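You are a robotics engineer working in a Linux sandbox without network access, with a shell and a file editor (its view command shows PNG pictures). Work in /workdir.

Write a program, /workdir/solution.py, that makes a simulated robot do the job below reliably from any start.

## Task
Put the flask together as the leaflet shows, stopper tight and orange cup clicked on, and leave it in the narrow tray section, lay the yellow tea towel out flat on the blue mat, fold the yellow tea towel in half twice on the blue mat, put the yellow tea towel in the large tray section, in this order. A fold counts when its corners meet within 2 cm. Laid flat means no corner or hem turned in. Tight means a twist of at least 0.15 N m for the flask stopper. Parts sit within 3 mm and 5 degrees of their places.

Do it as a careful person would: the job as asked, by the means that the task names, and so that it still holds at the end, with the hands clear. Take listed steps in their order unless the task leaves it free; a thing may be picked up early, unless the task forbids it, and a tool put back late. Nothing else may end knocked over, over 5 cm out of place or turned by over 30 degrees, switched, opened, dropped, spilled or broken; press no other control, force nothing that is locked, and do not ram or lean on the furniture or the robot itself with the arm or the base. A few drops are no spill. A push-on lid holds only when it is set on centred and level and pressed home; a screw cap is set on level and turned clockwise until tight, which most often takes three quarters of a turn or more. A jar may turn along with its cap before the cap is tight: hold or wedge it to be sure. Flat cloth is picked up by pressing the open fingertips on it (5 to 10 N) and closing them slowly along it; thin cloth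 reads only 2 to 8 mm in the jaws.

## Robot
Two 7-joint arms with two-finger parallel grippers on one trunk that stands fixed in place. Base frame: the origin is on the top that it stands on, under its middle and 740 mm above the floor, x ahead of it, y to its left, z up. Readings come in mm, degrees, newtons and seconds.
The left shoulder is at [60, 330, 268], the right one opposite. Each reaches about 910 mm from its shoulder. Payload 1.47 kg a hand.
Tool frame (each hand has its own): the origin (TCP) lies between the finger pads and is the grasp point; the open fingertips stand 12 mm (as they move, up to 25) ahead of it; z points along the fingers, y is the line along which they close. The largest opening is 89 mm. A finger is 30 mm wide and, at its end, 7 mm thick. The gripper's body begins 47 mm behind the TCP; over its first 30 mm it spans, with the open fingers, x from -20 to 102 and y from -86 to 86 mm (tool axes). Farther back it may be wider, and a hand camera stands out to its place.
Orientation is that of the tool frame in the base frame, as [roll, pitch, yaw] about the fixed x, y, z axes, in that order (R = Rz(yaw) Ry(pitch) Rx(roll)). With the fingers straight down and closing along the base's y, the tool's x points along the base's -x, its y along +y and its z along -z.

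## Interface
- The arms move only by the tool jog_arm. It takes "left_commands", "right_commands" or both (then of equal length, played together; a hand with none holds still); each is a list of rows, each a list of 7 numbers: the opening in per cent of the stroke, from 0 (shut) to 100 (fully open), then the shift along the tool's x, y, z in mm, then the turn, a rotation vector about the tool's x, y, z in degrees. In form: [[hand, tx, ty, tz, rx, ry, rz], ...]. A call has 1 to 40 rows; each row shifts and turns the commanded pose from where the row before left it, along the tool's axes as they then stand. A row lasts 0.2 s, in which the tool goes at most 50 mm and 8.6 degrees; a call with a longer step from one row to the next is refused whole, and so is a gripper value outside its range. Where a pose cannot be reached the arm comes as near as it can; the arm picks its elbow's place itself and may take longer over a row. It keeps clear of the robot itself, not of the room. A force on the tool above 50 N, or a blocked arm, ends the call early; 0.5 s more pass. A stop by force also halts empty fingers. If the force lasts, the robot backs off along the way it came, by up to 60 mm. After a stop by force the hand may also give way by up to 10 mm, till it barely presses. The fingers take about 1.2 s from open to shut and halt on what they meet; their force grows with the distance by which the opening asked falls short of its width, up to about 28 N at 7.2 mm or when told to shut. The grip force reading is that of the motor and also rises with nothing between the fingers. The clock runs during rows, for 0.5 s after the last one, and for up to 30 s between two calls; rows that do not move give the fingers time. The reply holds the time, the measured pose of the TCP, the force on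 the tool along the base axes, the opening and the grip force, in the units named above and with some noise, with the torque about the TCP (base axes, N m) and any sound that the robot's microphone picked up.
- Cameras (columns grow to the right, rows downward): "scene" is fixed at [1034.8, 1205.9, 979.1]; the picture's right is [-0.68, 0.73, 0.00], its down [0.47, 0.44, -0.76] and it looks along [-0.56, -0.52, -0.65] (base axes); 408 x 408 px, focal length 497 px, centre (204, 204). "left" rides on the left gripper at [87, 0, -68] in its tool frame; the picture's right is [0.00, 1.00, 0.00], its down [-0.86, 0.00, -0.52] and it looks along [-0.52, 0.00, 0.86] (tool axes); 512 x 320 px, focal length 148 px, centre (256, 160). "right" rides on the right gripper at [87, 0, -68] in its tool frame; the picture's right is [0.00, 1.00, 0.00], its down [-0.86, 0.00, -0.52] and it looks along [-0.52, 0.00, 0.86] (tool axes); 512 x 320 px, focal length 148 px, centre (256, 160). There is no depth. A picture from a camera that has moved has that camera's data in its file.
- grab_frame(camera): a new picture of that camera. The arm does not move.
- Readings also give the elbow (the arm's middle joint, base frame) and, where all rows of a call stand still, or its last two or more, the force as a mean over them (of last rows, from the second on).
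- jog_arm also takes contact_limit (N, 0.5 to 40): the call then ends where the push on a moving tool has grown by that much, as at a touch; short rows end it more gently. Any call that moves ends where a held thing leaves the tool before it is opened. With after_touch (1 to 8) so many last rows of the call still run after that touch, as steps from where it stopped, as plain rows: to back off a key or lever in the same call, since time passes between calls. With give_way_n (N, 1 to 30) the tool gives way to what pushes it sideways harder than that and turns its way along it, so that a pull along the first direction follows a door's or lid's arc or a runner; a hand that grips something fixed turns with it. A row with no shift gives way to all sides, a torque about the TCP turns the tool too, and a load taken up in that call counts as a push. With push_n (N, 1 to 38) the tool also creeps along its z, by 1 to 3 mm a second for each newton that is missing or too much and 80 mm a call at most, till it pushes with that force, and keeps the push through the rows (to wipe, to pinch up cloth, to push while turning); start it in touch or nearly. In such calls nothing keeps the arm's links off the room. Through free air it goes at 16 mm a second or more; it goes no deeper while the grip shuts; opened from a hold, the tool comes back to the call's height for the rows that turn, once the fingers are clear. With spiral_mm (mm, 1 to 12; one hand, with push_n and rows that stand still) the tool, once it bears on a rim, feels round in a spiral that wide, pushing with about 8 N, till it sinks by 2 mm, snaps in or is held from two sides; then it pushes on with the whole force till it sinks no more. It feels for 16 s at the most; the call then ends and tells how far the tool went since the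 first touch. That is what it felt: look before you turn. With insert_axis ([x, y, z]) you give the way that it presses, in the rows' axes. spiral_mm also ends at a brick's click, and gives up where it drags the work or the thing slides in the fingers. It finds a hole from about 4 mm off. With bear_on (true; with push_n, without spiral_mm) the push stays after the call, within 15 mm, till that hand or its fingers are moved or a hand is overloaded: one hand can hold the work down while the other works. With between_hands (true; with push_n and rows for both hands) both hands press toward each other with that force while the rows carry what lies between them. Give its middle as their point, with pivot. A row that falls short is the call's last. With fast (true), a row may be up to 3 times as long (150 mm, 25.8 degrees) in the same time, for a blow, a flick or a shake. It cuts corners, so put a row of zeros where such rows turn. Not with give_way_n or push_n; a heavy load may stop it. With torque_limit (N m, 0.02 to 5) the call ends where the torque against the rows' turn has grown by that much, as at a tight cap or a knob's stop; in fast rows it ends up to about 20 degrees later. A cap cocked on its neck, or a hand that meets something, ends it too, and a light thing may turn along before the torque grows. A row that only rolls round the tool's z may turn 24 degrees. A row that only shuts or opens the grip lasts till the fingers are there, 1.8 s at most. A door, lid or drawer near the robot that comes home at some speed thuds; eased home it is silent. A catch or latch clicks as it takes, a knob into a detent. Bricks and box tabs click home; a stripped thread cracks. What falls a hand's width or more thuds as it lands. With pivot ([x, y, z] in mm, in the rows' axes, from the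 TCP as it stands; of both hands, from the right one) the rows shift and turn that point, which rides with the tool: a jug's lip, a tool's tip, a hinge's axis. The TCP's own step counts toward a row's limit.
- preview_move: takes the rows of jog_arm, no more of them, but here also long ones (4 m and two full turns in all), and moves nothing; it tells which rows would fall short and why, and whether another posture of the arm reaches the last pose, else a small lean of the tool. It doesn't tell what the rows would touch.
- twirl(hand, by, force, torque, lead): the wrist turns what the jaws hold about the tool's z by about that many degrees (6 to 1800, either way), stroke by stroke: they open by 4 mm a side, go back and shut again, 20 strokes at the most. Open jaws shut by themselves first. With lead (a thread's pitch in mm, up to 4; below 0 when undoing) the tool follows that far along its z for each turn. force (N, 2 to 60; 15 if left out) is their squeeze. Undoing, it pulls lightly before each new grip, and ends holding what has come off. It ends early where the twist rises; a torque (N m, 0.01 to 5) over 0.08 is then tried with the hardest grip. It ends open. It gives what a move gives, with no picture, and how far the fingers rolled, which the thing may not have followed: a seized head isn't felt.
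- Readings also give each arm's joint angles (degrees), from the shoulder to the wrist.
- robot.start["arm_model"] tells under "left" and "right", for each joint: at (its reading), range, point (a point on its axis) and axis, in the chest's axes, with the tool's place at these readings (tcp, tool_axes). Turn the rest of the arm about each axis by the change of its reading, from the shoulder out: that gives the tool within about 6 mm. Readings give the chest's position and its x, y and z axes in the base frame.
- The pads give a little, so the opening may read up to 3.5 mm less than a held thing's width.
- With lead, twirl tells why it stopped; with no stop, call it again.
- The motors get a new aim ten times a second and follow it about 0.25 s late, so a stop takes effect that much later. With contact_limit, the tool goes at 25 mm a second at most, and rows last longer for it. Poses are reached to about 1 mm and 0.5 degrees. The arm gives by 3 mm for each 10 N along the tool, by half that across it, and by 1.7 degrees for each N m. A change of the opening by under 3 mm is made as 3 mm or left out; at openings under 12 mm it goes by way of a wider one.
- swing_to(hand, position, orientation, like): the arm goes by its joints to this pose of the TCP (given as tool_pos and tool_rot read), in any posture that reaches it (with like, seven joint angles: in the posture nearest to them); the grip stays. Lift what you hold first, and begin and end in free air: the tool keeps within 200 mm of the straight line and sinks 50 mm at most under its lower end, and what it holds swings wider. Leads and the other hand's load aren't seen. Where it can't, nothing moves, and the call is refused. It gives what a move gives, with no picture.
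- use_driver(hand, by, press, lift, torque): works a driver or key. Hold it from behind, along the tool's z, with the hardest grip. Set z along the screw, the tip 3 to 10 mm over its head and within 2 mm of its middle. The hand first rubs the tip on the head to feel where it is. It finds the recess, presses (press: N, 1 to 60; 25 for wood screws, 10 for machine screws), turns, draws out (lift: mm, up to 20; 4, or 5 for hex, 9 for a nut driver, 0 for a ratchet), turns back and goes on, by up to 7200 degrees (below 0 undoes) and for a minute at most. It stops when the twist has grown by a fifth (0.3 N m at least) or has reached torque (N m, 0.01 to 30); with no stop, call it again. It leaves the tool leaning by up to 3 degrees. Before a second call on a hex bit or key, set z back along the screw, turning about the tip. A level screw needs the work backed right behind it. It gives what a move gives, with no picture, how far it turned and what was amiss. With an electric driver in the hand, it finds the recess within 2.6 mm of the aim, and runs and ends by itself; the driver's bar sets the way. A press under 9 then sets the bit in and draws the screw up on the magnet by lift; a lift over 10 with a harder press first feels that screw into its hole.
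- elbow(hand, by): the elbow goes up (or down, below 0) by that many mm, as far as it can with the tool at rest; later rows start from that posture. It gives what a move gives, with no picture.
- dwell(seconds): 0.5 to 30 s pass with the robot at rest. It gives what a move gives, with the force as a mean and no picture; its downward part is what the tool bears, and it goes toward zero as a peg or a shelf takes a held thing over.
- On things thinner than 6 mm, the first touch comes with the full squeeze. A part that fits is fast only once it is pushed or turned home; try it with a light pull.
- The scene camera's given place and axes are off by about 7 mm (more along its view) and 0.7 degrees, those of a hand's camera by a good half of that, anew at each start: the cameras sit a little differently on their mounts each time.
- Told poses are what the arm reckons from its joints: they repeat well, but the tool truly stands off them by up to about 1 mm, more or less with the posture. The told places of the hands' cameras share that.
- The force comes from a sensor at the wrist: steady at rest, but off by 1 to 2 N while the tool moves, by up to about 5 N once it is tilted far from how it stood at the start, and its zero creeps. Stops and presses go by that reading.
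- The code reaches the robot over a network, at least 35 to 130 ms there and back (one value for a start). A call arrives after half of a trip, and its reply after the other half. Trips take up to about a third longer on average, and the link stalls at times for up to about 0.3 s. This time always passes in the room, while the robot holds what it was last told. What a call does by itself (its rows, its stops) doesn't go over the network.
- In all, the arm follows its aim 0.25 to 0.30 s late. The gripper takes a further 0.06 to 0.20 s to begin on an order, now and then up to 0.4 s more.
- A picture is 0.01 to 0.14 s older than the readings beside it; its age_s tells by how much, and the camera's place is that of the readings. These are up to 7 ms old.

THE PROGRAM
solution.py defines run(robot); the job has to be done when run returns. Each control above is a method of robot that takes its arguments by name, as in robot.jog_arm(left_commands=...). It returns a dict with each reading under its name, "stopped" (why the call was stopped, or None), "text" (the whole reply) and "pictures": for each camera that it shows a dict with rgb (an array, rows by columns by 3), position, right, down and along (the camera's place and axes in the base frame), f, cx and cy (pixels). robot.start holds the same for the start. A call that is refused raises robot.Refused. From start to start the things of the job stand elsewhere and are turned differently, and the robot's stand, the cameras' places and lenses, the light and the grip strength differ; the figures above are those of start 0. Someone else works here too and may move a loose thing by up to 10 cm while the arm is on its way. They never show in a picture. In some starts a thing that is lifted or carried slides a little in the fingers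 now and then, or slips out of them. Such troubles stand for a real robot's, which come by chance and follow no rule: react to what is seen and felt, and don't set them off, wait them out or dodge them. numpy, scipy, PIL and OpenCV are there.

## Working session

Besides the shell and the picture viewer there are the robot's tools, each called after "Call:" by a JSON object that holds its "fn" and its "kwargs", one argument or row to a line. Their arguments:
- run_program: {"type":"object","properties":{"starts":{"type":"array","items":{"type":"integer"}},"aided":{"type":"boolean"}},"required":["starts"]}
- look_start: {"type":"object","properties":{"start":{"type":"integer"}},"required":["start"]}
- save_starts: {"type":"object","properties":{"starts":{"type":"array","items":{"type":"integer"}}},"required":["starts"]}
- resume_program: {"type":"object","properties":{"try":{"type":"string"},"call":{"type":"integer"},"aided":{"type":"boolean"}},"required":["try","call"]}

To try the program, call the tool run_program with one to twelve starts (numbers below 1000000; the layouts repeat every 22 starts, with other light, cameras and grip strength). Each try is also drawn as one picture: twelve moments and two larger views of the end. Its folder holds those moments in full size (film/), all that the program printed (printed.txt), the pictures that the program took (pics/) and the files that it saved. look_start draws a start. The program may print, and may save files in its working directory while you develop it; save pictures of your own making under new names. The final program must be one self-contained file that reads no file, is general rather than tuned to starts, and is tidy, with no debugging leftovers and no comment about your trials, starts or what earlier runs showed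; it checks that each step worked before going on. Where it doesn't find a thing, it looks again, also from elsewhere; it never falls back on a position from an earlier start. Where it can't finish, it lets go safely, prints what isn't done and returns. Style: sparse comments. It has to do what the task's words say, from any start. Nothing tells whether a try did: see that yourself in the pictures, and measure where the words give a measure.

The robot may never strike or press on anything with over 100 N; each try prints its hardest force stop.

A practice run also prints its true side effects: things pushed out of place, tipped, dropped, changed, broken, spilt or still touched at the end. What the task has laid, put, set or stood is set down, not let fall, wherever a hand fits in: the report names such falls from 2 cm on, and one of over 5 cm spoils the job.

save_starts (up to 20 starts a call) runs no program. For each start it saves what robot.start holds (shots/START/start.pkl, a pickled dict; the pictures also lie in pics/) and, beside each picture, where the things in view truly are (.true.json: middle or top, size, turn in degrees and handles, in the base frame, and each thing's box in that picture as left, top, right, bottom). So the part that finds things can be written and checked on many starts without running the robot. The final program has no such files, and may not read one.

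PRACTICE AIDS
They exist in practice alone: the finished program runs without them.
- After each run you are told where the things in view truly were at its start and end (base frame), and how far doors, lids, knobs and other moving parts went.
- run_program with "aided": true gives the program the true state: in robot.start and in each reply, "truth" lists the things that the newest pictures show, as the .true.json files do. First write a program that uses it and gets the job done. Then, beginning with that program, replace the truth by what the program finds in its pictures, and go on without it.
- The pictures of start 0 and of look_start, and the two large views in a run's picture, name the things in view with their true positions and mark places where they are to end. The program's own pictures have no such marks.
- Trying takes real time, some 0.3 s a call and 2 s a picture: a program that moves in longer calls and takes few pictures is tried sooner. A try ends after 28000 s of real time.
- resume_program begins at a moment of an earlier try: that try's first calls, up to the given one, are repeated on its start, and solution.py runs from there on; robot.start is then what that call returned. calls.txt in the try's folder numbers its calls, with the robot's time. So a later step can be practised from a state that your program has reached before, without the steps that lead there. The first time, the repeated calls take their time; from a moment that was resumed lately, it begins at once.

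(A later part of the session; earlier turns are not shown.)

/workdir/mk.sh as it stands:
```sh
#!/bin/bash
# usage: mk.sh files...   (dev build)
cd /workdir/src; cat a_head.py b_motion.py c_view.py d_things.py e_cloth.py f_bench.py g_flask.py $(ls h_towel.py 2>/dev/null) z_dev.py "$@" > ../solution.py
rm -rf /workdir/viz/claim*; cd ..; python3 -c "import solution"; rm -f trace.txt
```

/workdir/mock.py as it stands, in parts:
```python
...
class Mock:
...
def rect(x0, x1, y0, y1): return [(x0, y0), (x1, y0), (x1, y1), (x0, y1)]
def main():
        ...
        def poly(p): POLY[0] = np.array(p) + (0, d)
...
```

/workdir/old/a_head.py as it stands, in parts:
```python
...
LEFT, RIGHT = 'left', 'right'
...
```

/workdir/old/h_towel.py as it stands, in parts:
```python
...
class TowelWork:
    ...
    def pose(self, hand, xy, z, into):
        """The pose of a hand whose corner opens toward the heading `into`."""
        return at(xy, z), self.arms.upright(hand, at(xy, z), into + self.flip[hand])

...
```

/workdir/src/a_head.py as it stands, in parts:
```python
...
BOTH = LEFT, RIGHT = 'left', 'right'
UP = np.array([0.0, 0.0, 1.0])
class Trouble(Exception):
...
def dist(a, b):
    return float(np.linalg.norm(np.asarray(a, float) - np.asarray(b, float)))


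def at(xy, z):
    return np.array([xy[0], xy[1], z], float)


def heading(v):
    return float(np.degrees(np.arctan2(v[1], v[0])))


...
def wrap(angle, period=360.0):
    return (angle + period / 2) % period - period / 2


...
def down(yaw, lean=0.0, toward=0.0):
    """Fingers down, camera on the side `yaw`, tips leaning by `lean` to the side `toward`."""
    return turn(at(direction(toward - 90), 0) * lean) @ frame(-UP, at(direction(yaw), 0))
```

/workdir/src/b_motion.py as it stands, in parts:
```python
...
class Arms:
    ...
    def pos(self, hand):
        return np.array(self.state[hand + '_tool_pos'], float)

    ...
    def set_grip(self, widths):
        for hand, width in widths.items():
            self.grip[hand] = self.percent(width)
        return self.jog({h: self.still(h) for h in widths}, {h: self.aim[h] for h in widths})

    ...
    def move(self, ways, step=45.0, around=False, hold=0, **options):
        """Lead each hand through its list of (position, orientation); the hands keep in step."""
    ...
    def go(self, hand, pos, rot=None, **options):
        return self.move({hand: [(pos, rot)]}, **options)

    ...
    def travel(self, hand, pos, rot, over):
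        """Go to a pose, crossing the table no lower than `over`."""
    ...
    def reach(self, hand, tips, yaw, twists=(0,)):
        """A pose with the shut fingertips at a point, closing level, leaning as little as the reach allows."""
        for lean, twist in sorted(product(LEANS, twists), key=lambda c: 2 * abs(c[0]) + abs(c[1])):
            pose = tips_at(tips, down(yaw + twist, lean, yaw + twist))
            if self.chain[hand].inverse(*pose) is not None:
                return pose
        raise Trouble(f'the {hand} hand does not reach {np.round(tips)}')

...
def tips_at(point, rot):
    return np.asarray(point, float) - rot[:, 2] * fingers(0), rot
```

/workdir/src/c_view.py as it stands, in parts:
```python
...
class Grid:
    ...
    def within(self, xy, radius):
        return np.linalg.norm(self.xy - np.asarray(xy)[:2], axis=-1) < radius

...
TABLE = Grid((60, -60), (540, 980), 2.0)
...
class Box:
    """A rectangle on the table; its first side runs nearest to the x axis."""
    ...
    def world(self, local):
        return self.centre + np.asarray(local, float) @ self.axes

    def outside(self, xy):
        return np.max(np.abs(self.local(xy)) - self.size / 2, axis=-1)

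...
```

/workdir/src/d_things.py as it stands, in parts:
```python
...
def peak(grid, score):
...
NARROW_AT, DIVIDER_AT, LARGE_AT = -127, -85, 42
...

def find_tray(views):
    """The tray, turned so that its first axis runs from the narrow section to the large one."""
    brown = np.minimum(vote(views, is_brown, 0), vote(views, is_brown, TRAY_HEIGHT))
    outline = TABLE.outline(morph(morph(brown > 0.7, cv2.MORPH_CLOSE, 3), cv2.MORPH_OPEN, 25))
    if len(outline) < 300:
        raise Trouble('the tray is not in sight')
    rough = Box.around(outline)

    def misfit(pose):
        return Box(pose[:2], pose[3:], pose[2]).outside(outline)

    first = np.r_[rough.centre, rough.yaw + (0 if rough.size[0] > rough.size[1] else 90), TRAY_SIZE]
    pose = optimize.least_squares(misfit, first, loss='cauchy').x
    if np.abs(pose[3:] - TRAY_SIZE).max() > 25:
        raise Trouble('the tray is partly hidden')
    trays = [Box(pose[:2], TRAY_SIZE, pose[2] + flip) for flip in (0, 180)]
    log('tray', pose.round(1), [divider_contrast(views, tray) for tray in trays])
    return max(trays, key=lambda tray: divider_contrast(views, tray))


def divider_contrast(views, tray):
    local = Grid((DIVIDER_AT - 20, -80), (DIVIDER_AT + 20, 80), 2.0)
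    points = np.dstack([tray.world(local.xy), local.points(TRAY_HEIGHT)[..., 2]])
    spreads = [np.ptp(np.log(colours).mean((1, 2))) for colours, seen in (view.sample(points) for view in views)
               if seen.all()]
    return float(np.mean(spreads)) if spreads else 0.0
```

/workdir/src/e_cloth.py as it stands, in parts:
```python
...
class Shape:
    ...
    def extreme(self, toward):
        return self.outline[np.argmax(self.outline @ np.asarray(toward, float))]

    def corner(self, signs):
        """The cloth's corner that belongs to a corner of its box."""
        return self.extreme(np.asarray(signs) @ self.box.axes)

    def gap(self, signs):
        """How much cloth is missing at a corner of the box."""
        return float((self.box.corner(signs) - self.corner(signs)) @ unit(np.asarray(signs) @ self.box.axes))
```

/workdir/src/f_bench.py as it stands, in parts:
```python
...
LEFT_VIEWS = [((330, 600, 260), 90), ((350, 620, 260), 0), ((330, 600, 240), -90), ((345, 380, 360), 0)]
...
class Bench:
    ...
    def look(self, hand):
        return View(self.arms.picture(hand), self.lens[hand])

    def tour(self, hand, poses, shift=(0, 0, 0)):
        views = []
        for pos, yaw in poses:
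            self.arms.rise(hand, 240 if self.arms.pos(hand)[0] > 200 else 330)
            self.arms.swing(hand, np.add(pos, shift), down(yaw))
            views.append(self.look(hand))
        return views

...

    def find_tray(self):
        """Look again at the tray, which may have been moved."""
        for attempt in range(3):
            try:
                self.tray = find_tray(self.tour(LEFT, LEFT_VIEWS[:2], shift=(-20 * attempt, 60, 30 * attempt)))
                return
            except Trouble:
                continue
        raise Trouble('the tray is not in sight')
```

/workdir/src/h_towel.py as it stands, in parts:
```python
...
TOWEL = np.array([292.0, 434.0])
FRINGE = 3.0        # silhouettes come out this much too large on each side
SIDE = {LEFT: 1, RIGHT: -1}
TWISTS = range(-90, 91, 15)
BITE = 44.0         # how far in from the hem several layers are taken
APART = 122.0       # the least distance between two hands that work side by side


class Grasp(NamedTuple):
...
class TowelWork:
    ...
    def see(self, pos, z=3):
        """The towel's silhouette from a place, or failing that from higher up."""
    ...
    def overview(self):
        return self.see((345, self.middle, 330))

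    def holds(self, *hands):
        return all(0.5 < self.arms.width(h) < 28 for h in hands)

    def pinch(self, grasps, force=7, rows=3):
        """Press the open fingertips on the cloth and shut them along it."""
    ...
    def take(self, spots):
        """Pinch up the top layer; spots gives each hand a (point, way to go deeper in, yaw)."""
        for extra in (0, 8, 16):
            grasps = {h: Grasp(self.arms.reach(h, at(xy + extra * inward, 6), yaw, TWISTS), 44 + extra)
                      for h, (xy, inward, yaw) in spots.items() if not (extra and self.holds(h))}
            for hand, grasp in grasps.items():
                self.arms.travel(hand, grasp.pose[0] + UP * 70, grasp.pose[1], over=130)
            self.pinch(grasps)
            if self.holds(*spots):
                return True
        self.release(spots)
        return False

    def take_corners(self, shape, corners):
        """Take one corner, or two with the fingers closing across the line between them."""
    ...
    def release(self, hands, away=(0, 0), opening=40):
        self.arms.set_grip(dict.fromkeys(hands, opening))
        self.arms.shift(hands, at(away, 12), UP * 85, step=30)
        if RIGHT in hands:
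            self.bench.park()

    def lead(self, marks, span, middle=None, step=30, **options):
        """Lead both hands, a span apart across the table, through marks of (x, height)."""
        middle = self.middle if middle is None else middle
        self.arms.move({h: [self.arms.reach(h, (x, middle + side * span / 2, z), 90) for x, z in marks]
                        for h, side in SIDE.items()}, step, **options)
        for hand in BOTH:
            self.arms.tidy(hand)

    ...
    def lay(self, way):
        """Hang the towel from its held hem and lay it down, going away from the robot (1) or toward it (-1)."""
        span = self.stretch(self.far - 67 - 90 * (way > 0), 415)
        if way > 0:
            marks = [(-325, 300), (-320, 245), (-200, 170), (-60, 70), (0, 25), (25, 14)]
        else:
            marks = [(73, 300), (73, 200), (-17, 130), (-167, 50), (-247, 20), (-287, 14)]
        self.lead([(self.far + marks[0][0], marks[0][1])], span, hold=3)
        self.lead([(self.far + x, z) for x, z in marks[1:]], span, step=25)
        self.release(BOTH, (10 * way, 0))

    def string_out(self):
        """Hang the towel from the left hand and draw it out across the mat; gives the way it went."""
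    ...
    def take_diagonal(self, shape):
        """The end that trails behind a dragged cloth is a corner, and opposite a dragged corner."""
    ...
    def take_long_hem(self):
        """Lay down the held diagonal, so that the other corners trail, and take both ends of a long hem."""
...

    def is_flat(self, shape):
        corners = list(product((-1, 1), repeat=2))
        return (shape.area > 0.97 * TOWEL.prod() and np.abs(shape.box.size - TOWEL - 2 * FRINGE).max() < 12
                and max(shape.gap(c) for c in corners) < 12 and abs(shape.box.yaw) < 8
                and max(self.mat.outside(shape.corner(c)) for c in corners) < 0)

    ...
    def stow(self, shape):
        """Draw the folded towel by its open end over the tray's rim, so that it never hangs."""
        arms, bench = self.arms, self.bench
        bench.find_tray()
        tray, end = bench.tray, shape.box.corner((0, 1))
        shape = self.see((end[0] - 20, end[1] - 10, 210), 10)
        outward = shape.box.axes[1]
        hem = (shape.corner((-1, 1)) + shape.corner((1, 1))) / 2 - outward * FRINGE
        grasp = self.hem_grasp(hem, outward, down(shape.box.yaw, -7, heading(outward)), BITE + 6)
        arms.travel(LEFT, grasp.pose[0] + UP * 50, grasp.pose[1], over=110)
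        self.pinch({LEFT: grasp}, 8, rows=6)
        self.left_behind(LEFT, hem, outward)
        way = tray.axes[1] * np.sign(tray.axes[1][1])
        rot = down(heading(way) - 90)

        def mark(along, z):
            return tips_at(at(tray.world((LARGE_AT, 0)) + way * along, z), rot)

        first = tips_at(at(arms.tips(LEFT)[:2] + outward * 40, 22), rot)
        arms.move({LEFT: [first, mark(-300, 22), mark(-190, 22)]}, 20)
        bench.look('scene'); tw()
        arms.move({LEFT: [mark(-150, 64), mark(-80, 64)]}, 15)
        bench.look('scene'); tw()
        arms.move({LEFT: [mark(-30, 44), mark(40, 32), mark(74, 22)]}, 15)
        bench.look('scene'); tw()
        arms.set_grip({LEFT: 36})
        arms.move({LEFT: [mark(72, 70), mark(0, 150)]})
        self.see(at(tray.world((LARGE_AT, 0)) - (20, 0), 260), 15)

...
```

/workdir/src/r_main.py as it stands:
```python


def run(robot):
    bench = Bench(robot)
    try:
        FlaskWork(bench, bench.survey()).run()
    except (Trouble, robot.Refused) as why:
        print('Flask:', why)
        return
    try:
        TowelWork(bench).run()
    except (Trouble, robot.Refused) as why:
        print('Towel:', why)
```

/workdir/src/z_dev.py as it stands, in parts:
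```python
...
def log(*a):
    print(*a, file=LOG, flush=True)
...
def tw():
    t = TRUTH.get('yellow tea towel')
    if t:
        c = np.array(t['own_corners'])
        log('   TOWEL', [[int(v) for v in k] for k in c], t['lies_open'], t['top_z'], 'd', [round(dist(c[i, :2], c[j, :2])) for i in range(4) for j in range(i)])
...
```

```bash
cd /workdir && cp src/h_towel.py old/h_towel_035.py && python3 - <<'E'
import re
p='src/h_towel.py'; s=open(p).read()
s=s.replace('''BITE = 44.0         # how far in from the hem several layers are taken
APART = 122.0       # the least distance between two hands that work side by side
''','''STRIP, PACKET = TOWEL / (2, 1), TOWEL / 2
CORNERS = list(product((-1, 1), repeat=2))
''')
s=s.replace('''            grasps = {h: Grasp(self.arms.reach(h, at(xy + extra * inward, 6), yaw, TWISTS), 44 + extra)
                      for h, (xy, inward, yaw) in spots.items() if not (extra and self.holds(h))}
''','''            try:
                grasps = {h: Grasp(self.arms.reach(h, at(xy + extra * inward, 6), yaw, TWISTS), 44 + extra)
                          for h, (xy, inward, yaw) in spots.items() if not (extra and self.holds(h))}
            except Trouble:
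                break
''')
s=s.replace('''        self.release(spots)
        return False
''','''        self.put_down()
        return False
''')
s=s.replace('''    def lead(self, marks''','''    def put_down(self):
        """Lower the shut hands and let go."""
        arms = self.arms
        shut = [h for h in BOTH if arms.grip[h] == 0]
        if shut:
            arms.move({h: [(at(np.minimum(arms.pos(h)[:2], (self.far, np.inf)), 60), None)] for h in shut}, 10,
                      contact_limit=6)
            self.release(shut)

    def lead(self, marks''')
s=s.replace("marks = [(-325, 300), (-320, 245), (-200, 170), (-60, 70), (0, 25), (25, 14)]","marks = [(-320, 300), (-316, 245), (-200, 170), (-70, 70), (-20, 25), (2, 14)]")
i=s.index('    def is_flat')
s=s[:i]+'''    def retrieve(self):
        """Bring the towel back to the mat from the tray."""
        tray = self.bench.tray
        shape = self.see(at(tray.world((LARGE_AT, -80)), 300), 15)
        free = (tray.outside(TABLE.xy) > 35) | (large_section(tray).outside(TABLE.xy) < -35)
        free &= ~TABLE.within(tray.world((NARROW_AT, 0)), 140)
        spot = peak(TABLE, ndimage.distance_transform_edt(shape.mask) * free)[0]
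        if self.take({LEFT: (spot, np.zeros(2), 0)}):
            self.string_out()

    def lies_as(self, shape, size, slack, gap):
        """Whether the towel lies on the mat as a rectangle of this size."""
        return (np.abs(shape.box.size - size - 2 * FRINGE).max() < slack and shape.area > 0.95 * size.prod()
                and max(shape.gap(c) for c in CORNERS) < gap and abs(shape.box.yaw) < 10
                and max(self.mat.outside(shape.corner(c)) for c in CORNERS) < 2)

    def spread(self):
        """Lay the towel out flat; the hem that trails comes out smooth, so the two long hems take turns."""
        way, lays, in_a_row = 1, 0, 0
        for _ in range(20):
            shape = self.overview()
            if self.lies_as(shape, TOWEL, 16, 12 + min(lays // 2, 4)):
                log('FLAT')
                return shape
            nearly = shape.area > 0.7 * TOWEL.prod() and abs(shape.box.yaw) < 25
            if self.bench.tray.outside(shape.outline).min() < 15:
                self.retrieve()
                continue
            if nearly and shape.box.size[1] > (370 if in_a_row < 2 else 430) and in_a_row < 6:
                way, in_a_row = -way, in_a_row + 1
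                held = self.take_corners(shape, {h: shape.corner((way, side)) for h, side in SIDE.items()})
                lays += 1
            else:
                way, in_a_row = 1, 0
                held = self.take_diagonal(shape) and self.take_long_hem()
            if held:
                log('LAY', way)
                self.lay(way)
        raise Trouble('the towel could not be laid out flat')

    def fold_lengthwise(self, flat):
        """Lift the towel by its middle line, let the halves hang together, and draw it back over the table's edge."""
        log('STAGE fold1')
        box = flat.box
        if not self.take({h: (box.world((0, side * (box.size[1] / 2 - 22))), -side * box.axes[1], 90 + box.yaw)
                          for h, side in SIDE.items()}):
            return None
        span = self.span()
        self.lead([(box.centre[0], 160)], span, box.centre[1], step=25, hold=2)
        if not self.holds(*BOTH):
            return None
        self.lead([(self.far + 73, 160)], span + 4, step=25, hold=10)
        self.lead([(self.far + x, z) for x, z in [(73, 90), (-17, 55), (-119, 20), (-162, 8)]], span + 4, step=20)
        self.release(BOTH, (-15, 0), opening=30)
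        strip = self.overview()
        return strip if self.lies_as(strip, STRIP, 22, 30) else None

    def take_edge(self, edge, outward, bite, lean):
        """One finger stands on the cloth while the other sweeps all its layers up against it."""
        opening = bite + 14
        rot = down(wrap(heading(outward) + 90, 180), -lean, heading(outward))
        grasp = Grasp(tips_at(at(edge + outward * (opening / 2 - bite), 8), rot), opening,
                      at(-outward * (opening - 6) / 2, 0))
        self.arms.travel(LEFT, grasp.pose[0] + UP * 50, rot, over=110)
        self.pinch({LEFT: grasp}, 8, rows=6)
        return self.holds(LEFT)

    def draw(self, origin, way, marks, step=25, yaw=None):
        """Lead the left hand, closing along a line, through marks of (distance along it, height)."""
        rot = down(wrap(heading(way) + 90, 180) if yaw is None else yaw)
        self.arms.move({LEFT: [tips_at(at(origin + way * along, z), rot) for along, z in marks]}, step, hold=1)
        return self.holds(LEFT)

    def end_of(self, box, side, z):
        """The two corners at one end of the folded towel, from close by."""
        shape = self.see(at(box.corner((0, side)) - (20, 20 * side), 210), z)
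        return [shape.extreme(np.array([s, side]) @ box.axes) - FRINGE * side * box.axes[1] for s in (-1, 1)]

    def fold_across(self, strip):
        """Lay the strip's right end on its left end, open corner on open corner."""
        log('STAGE fold2')
        (across, along), bite = strip.box.axes, 46
        goal = self.end_of(strip.box, 1, 6)[1]
        near, far = self.end_of(strip.box, -1, 6)
        edge = (near + far) / 2
        if not self.take_edge(edge, -along, bite, 5):
            return None
        goal = goal + across * ((edge - far) @ across) - along * ((edge - far) @ along)
        log('note', near, far, goal)
        self.draw(goal, along, [(-340, 90), (-284, 130)])
        self.bench.look(LEFT); tw()
        if not self.draw(goal, along, [(-230, 170), (-125, 110), (-70, 55)]):
            return None
        self.draw(goal, along, [(5 - bite, 16)], 20)
        self.arms.set_grip({LEFT: 36})
        self.bench.look(LEFT); tw()
        self.draw(goal, along, [(-25, 20), (18, 20), (28, 50), (10, 100)], 12)
        packet = self.see(at(goal - along * 105 - (20, 0), 240), 10)
        return packet if self.lies_as(packet, PACKET, 20, 25) else None

    def stow(self, packet):
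        """Lift the folded towel by its crease and lay it along the large section, its open end trailing."""
        log('STAGE stow')
        self.bench.check_tray()
        tray, bite = self.bench.tray, 74
        packet = self.see(at(packet.box.corner((0, -1)) + (-20, 35), 210), 10)
        along = packet.box.axes[1]
        edge = packet.box.corner((0, -1)) + along * FRINGE
        if not self.take_edge(edge, -along, bite, 9):
            return False
        if not self.draw(edge, along, [(120, 100), (160, 170), (160, 235)]):
            return False
        self.bench.look(LEFT); tw()
        line, yaw = (tray.centre, tray.axes[0]), tray.yaw + 90
        self.draw(*line, [(10, 235)], 30, yaw)
        self.draw(*line, [(-56, 200), (-56, 175)], 20, yaw)
        self.bench.look(LEFT); tw()
        self.draw(*line, [(-50, 152), (-22, 126), (28, 62), (88, 24)], 20, yaw)
        self.bench.look(LEFT); tw()
        self.release([LEFT], opening=50)
        packet = self.see(at(tray.world((LARGE_AT, 0)) - (20, 0), 260), 18)
        log('note outside', large_section(tray).outside(packet.outline).max())
        return (large_section(tray).outside(packet.outline).max() < 12
                and np.abs(packet.box.size - PACKET[::-1] - 2 * FRINGE).max() < 28)

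    def run(self):
        for _ in range(ROUNDS):
            try:
                log('STAGE spread')
                strip = self.fold_lengthwise(self.spread())
                packet = strip and self.fold_across(strip)
                if packet and self.stow(packet):
                    return
            except self.arms.robot.Refused as why:
                log('note refused', why)
            finally:
                self.put_down()
        raise Trouble('the towel is not folded and in the tray')
'''
s=s.replace("TWISTS = range(-90, 91, 15)\n","TWISTS = range(-90, 91, 15)\nROUNDS = 2\n")
open(p,'w').write(s)

p='src/d_things.py'; s=open(p).read()
s=s.replace('''def find_tray(views):
    """The tray, turned so that its first axis runs from the narrow section to the large one."""''','''def large_section(tray):
    return Box(tray.world((LARGE_AT, 0)), (248, 208), tray.yaw)


def find_tray(views, earlier=None):
    """The tray, turned so that its first axis runs from the narrow section to the large one."""''')
s=s.replace('''    return max(trays, key=lambda tray: divider_contrast(views, tray))''','''    return max(trays, key=lambda tray: tray.axes[0] @ earlier.axes[0] if earlier else divider_contrast(views, tray))''')
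open(p,'w').write(s)

p='src/f_bench.py'; s=open(p).read()
i=s.index('    def find_tray(self)')
s=s[:i]+'''    def check_tray(self):
        """Look whether the tray has been moved; a new place counts once two looks agree on it."""
        places = [self.tray]
        for attempt in range(4):
            try:
                tray = find_tray(self.tour(LEFT, LEFT_VIEWS[:2], shift=(0, 60 - 30 * attempt, 15 * attempt)), self.tray)
            except Trouble:
                continue
            for place in places:
                if dist(tray.centre, place.centre) < 12 and abs(wrap(tray.yaw - place.yaw)) < 6:
                    self.tray = place
                    return
            places.append(tray)
'''
open(p,'w').write(s)
p='src/g_flask.py'; s=open(p).read()
s=s.replace('bench.find_tray()','bench.check_tray()')
open(p,'w').write(s)
E
grep -n "lean" old/h_towel_035.py | sed -n 1,6p; cat mock.py | head -70
```

```text
224:    def abreast(self, hand, tips, lean):
227:            return tips_at(tips, down(0, lean, 90))
230:        return tips_at(tips, turn((0, -splay, 0)) @ down(yaw, lean, 90))
233:        """Lead the hands side by side through marks of (y, height, lean)."""
234:        self.arms.move({h: [self.abreast(h, np.array([x - side * APART / 2, y, z]), lean * (1 - 0.2 * side))
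235:                            for y, z, lean in marks] for h, side in SIDE.items()}, step, **options)
import pickle, sys, numpy as np, os
import solution as S
from solution import *
S.log = lambda *a: print(*a) if a and str(a[0]).startswith(('STAGE', 'reach')) else None
class Mock:
    class Refused(Exception): pass
    def __init__(self):
        self.start = pickle.load(open('/workdir/shots/1/start.pkl', 'rb'))
        self.s = {k: v for k, v in self.start.items() if k != 'pictures'}
        self.s['stopped'] = None; self.s['text'] = 'torque asked for'
        self.chain = S.load_chains()
        self.p = {h: np.array(self.s[h + '_tool_pos'], float) for h in BOTH}
        self.r = {h: Rotation.from_euler('xyz', self.s[h + '_tool_rot'], degrees=True).as_matrix() for h in BOTH}
        self.closed = 3; self.t = 0; self.n = 0
    def update(self, h, tag):
        q = self.chain[h].inverse(self.p[h], self.r[h])
        if q is None: self.bad.append((h, self.p[h].round()))
        else: self.s[h + '_joint angles'] = list(q)
        self.s[h + '_tool_pos'] = list(self.p[h]); self.s[h + '_tool_rot'] = list(Rotation.from_matrix(self.r[h]).as_euler('xyz', degrees=True))
    def done(self):
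        import traceback
        if self.bad: print('  unreachable', len(self.bad), self.bad[0], self.bad[-1], [f.name for f in traceback.extract_stack()[2:-5]][-3:])
        self.n += 1
        return dict(self.s)
    def jog_arm(self, left_commands=None, right_commands=None, **o):
        self.bad = []
        assert not (left_commands and right_commands) or len(left_commands) == len(right_commands)
        for h, rows in ((LEFT, left_commands), (RIGHT, right_commands)):
            assert rows is None or 0 < len(rows) <= 40
            for row in rows or []:
                assert np.linalg.norm(row[1:4]) <= 50 and np.linalg.norm(row[4:]) <= 8.6 and 0 <= row[0] <= 100, row
                self.p[h] = self.p[h] + self.r[h] @ row[1:4]; self.r[h] = self.r[h] @ turn(row[4:])
                self.s[h + '_grip_width'] = max(row[0] * 0.89, self.closed)
                self.update(h, 'jog')
        return self.done()
    def swing_to(self, hand, position, orientation, like):
        self.bad = []
        self.p[hand] = np.array(position); self.r[hand] = Rotation.from_euler('xyz', orientation, degrees=True).as_matrix()
        self.update(hand, 'swing'); return self.done()
    def twirl(self, **k): self.bad = []; return self.done()
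    elbow = twirl
POLY = [None]
def fake_mask(view, mat, z=3, grid=TABLE):
    m = np.zeros(TABLE.xy.shape[:2], np.uint8)
    cv2.fillPoly(m, [((np.array(POLY[0]) - TABLE.low) / 2)[:, ::-1].astype(np.int32)], 1)
    return m > 0
S.towel_mask = fake_mask
S.vote = lambda *a: np.zeros(3)
def rect(x0, x1, y0, y1): return [(x0, y0), (x1, y0), (x1, y1), (x0, y1)]
def main():
  for my in (327, 277):
    print('mat', my); d = my - 327
    robot = Mock(); bench = Bench(robot)
    bench.mat = Box((267, my), (405, 515), 0); bench.tray = Box((280, 820 + d), TRAY_SIZE, 2)
    bench.look = lambda h: None; bench.find_tray = lambda: None
    bench.park()
    if 'f' in sys.argv[1]:
        POLY[0] = rect(200, 330, 270, 540)
        P = dict(zip(PARTS, np.array([(84, 646), (169, 645), (248, 626), (356, 645), (500, 694.)])))
        S.find_parts = lambda *a: dict(P); S.find_top = lambda v, p, near, z: near
        work = FlaskWork(bench, [None])
        grasp = work.grasp
        def g(part, *a): robot.closed = part.width - 1; return grasp(part, *a)
        work.grasp = g
        press = work.press
        def pr(part, f): robot.closed = 0; press(part, f); return True
        work.press = pr
        work.run(); print('calls', robot.n)
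    if 't' in sys.argv[1]:
        robot.closed = 3
```

```bash
cd /workdir && sed -i 's/for _ in range(20):/for _ in range(12):/' src/h_towel.py && sed -n 70,100p mock.py
```

```text
        robot.closed = 3
        work = TowelWork(bench)
        def poly(p): POLY[0] = np.array(p) + (0, d)
        poly([(230, 300), (320, 270), (335, 511), (200, 400)]); shape = work.overview()
        poly([(205, 570), (300, 240), (440, 130), (420, 300)]); print(work.take_diagonal(shape))
        poly([(225, 610), (225, 100), (450, 230), (350, 350), (450, 460)]); print(work.take_long_hem())
        work.lay(1)
        for way, p in ((-1, rect(220, 515, 115, 552)), (1, rect(155, 452, 115, 552))):
            poly(p); shape = work.overview()
            work.take_corners(shape, {h: shape.corner((way, side)) for h, side in SIDE.items()}); work.lay(way)
        print(work.is_flat(shape)); work.fold_lengthwise(shape)
        poly(rect(288, 441, 112, 550)); shape = work.overview()
        work.free_end = lambda: np.array([364, 305. + d])
        work.fold_across(shape)
        poly(rect(288, 441, 85, 308)); work.stow(work.overview()); print('calls', robot.n)
if __name__ == '__main__': main()
```

```bash
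cd /workdir && python3 - <<'E'
s=open('mock.py').read()
i=s.index("        print(work.is_flat")
s=s[:i]+'''        print(work.lies_as(shape, TOWEL, 16, 12)); poly(rect(288, 441, 112, 550)); strip = work.fold_lengthwise(shape)
        print(work.fold_across(strip))
        poly(rect(288, 441, 335, 555)); work.stow(work.overview()); print('calls', robot.n)
        poly(rect(230, 400, 740, 900)); work.retrieve()
        work.take({LEFT: (np.array([300., 400]), np.zeros(2), 0)}); work.put_down()
if __name__ == '__main__': main()
'''
s=s.replace("bench.find_tray = lambda","bench.check_tray = lambda")
open('mock.py','w').write(s)
E
./mk.sh r_main.py && python3 mock.py ft; rm -f trace.txt
```

```text
mat 327
calls 115
True
True
True
STAGE fold1
STAGE fold2
None
STAGE stow
calls 252
mat 277
calls 115
  unreachable 2 ('left', array([291., 366., 152.])) ('left', array([282., 383., 133.])) ['take_diagonal', 'string_out']
True
True
True
STAGE fold1
STAGE fold2
None
STAGE stow
calls 252
  unreachable 2 ('left', array([291., 366., 152.])) ('left', array([282., 383., 133.])) ['retrieve', 'string_out']
```

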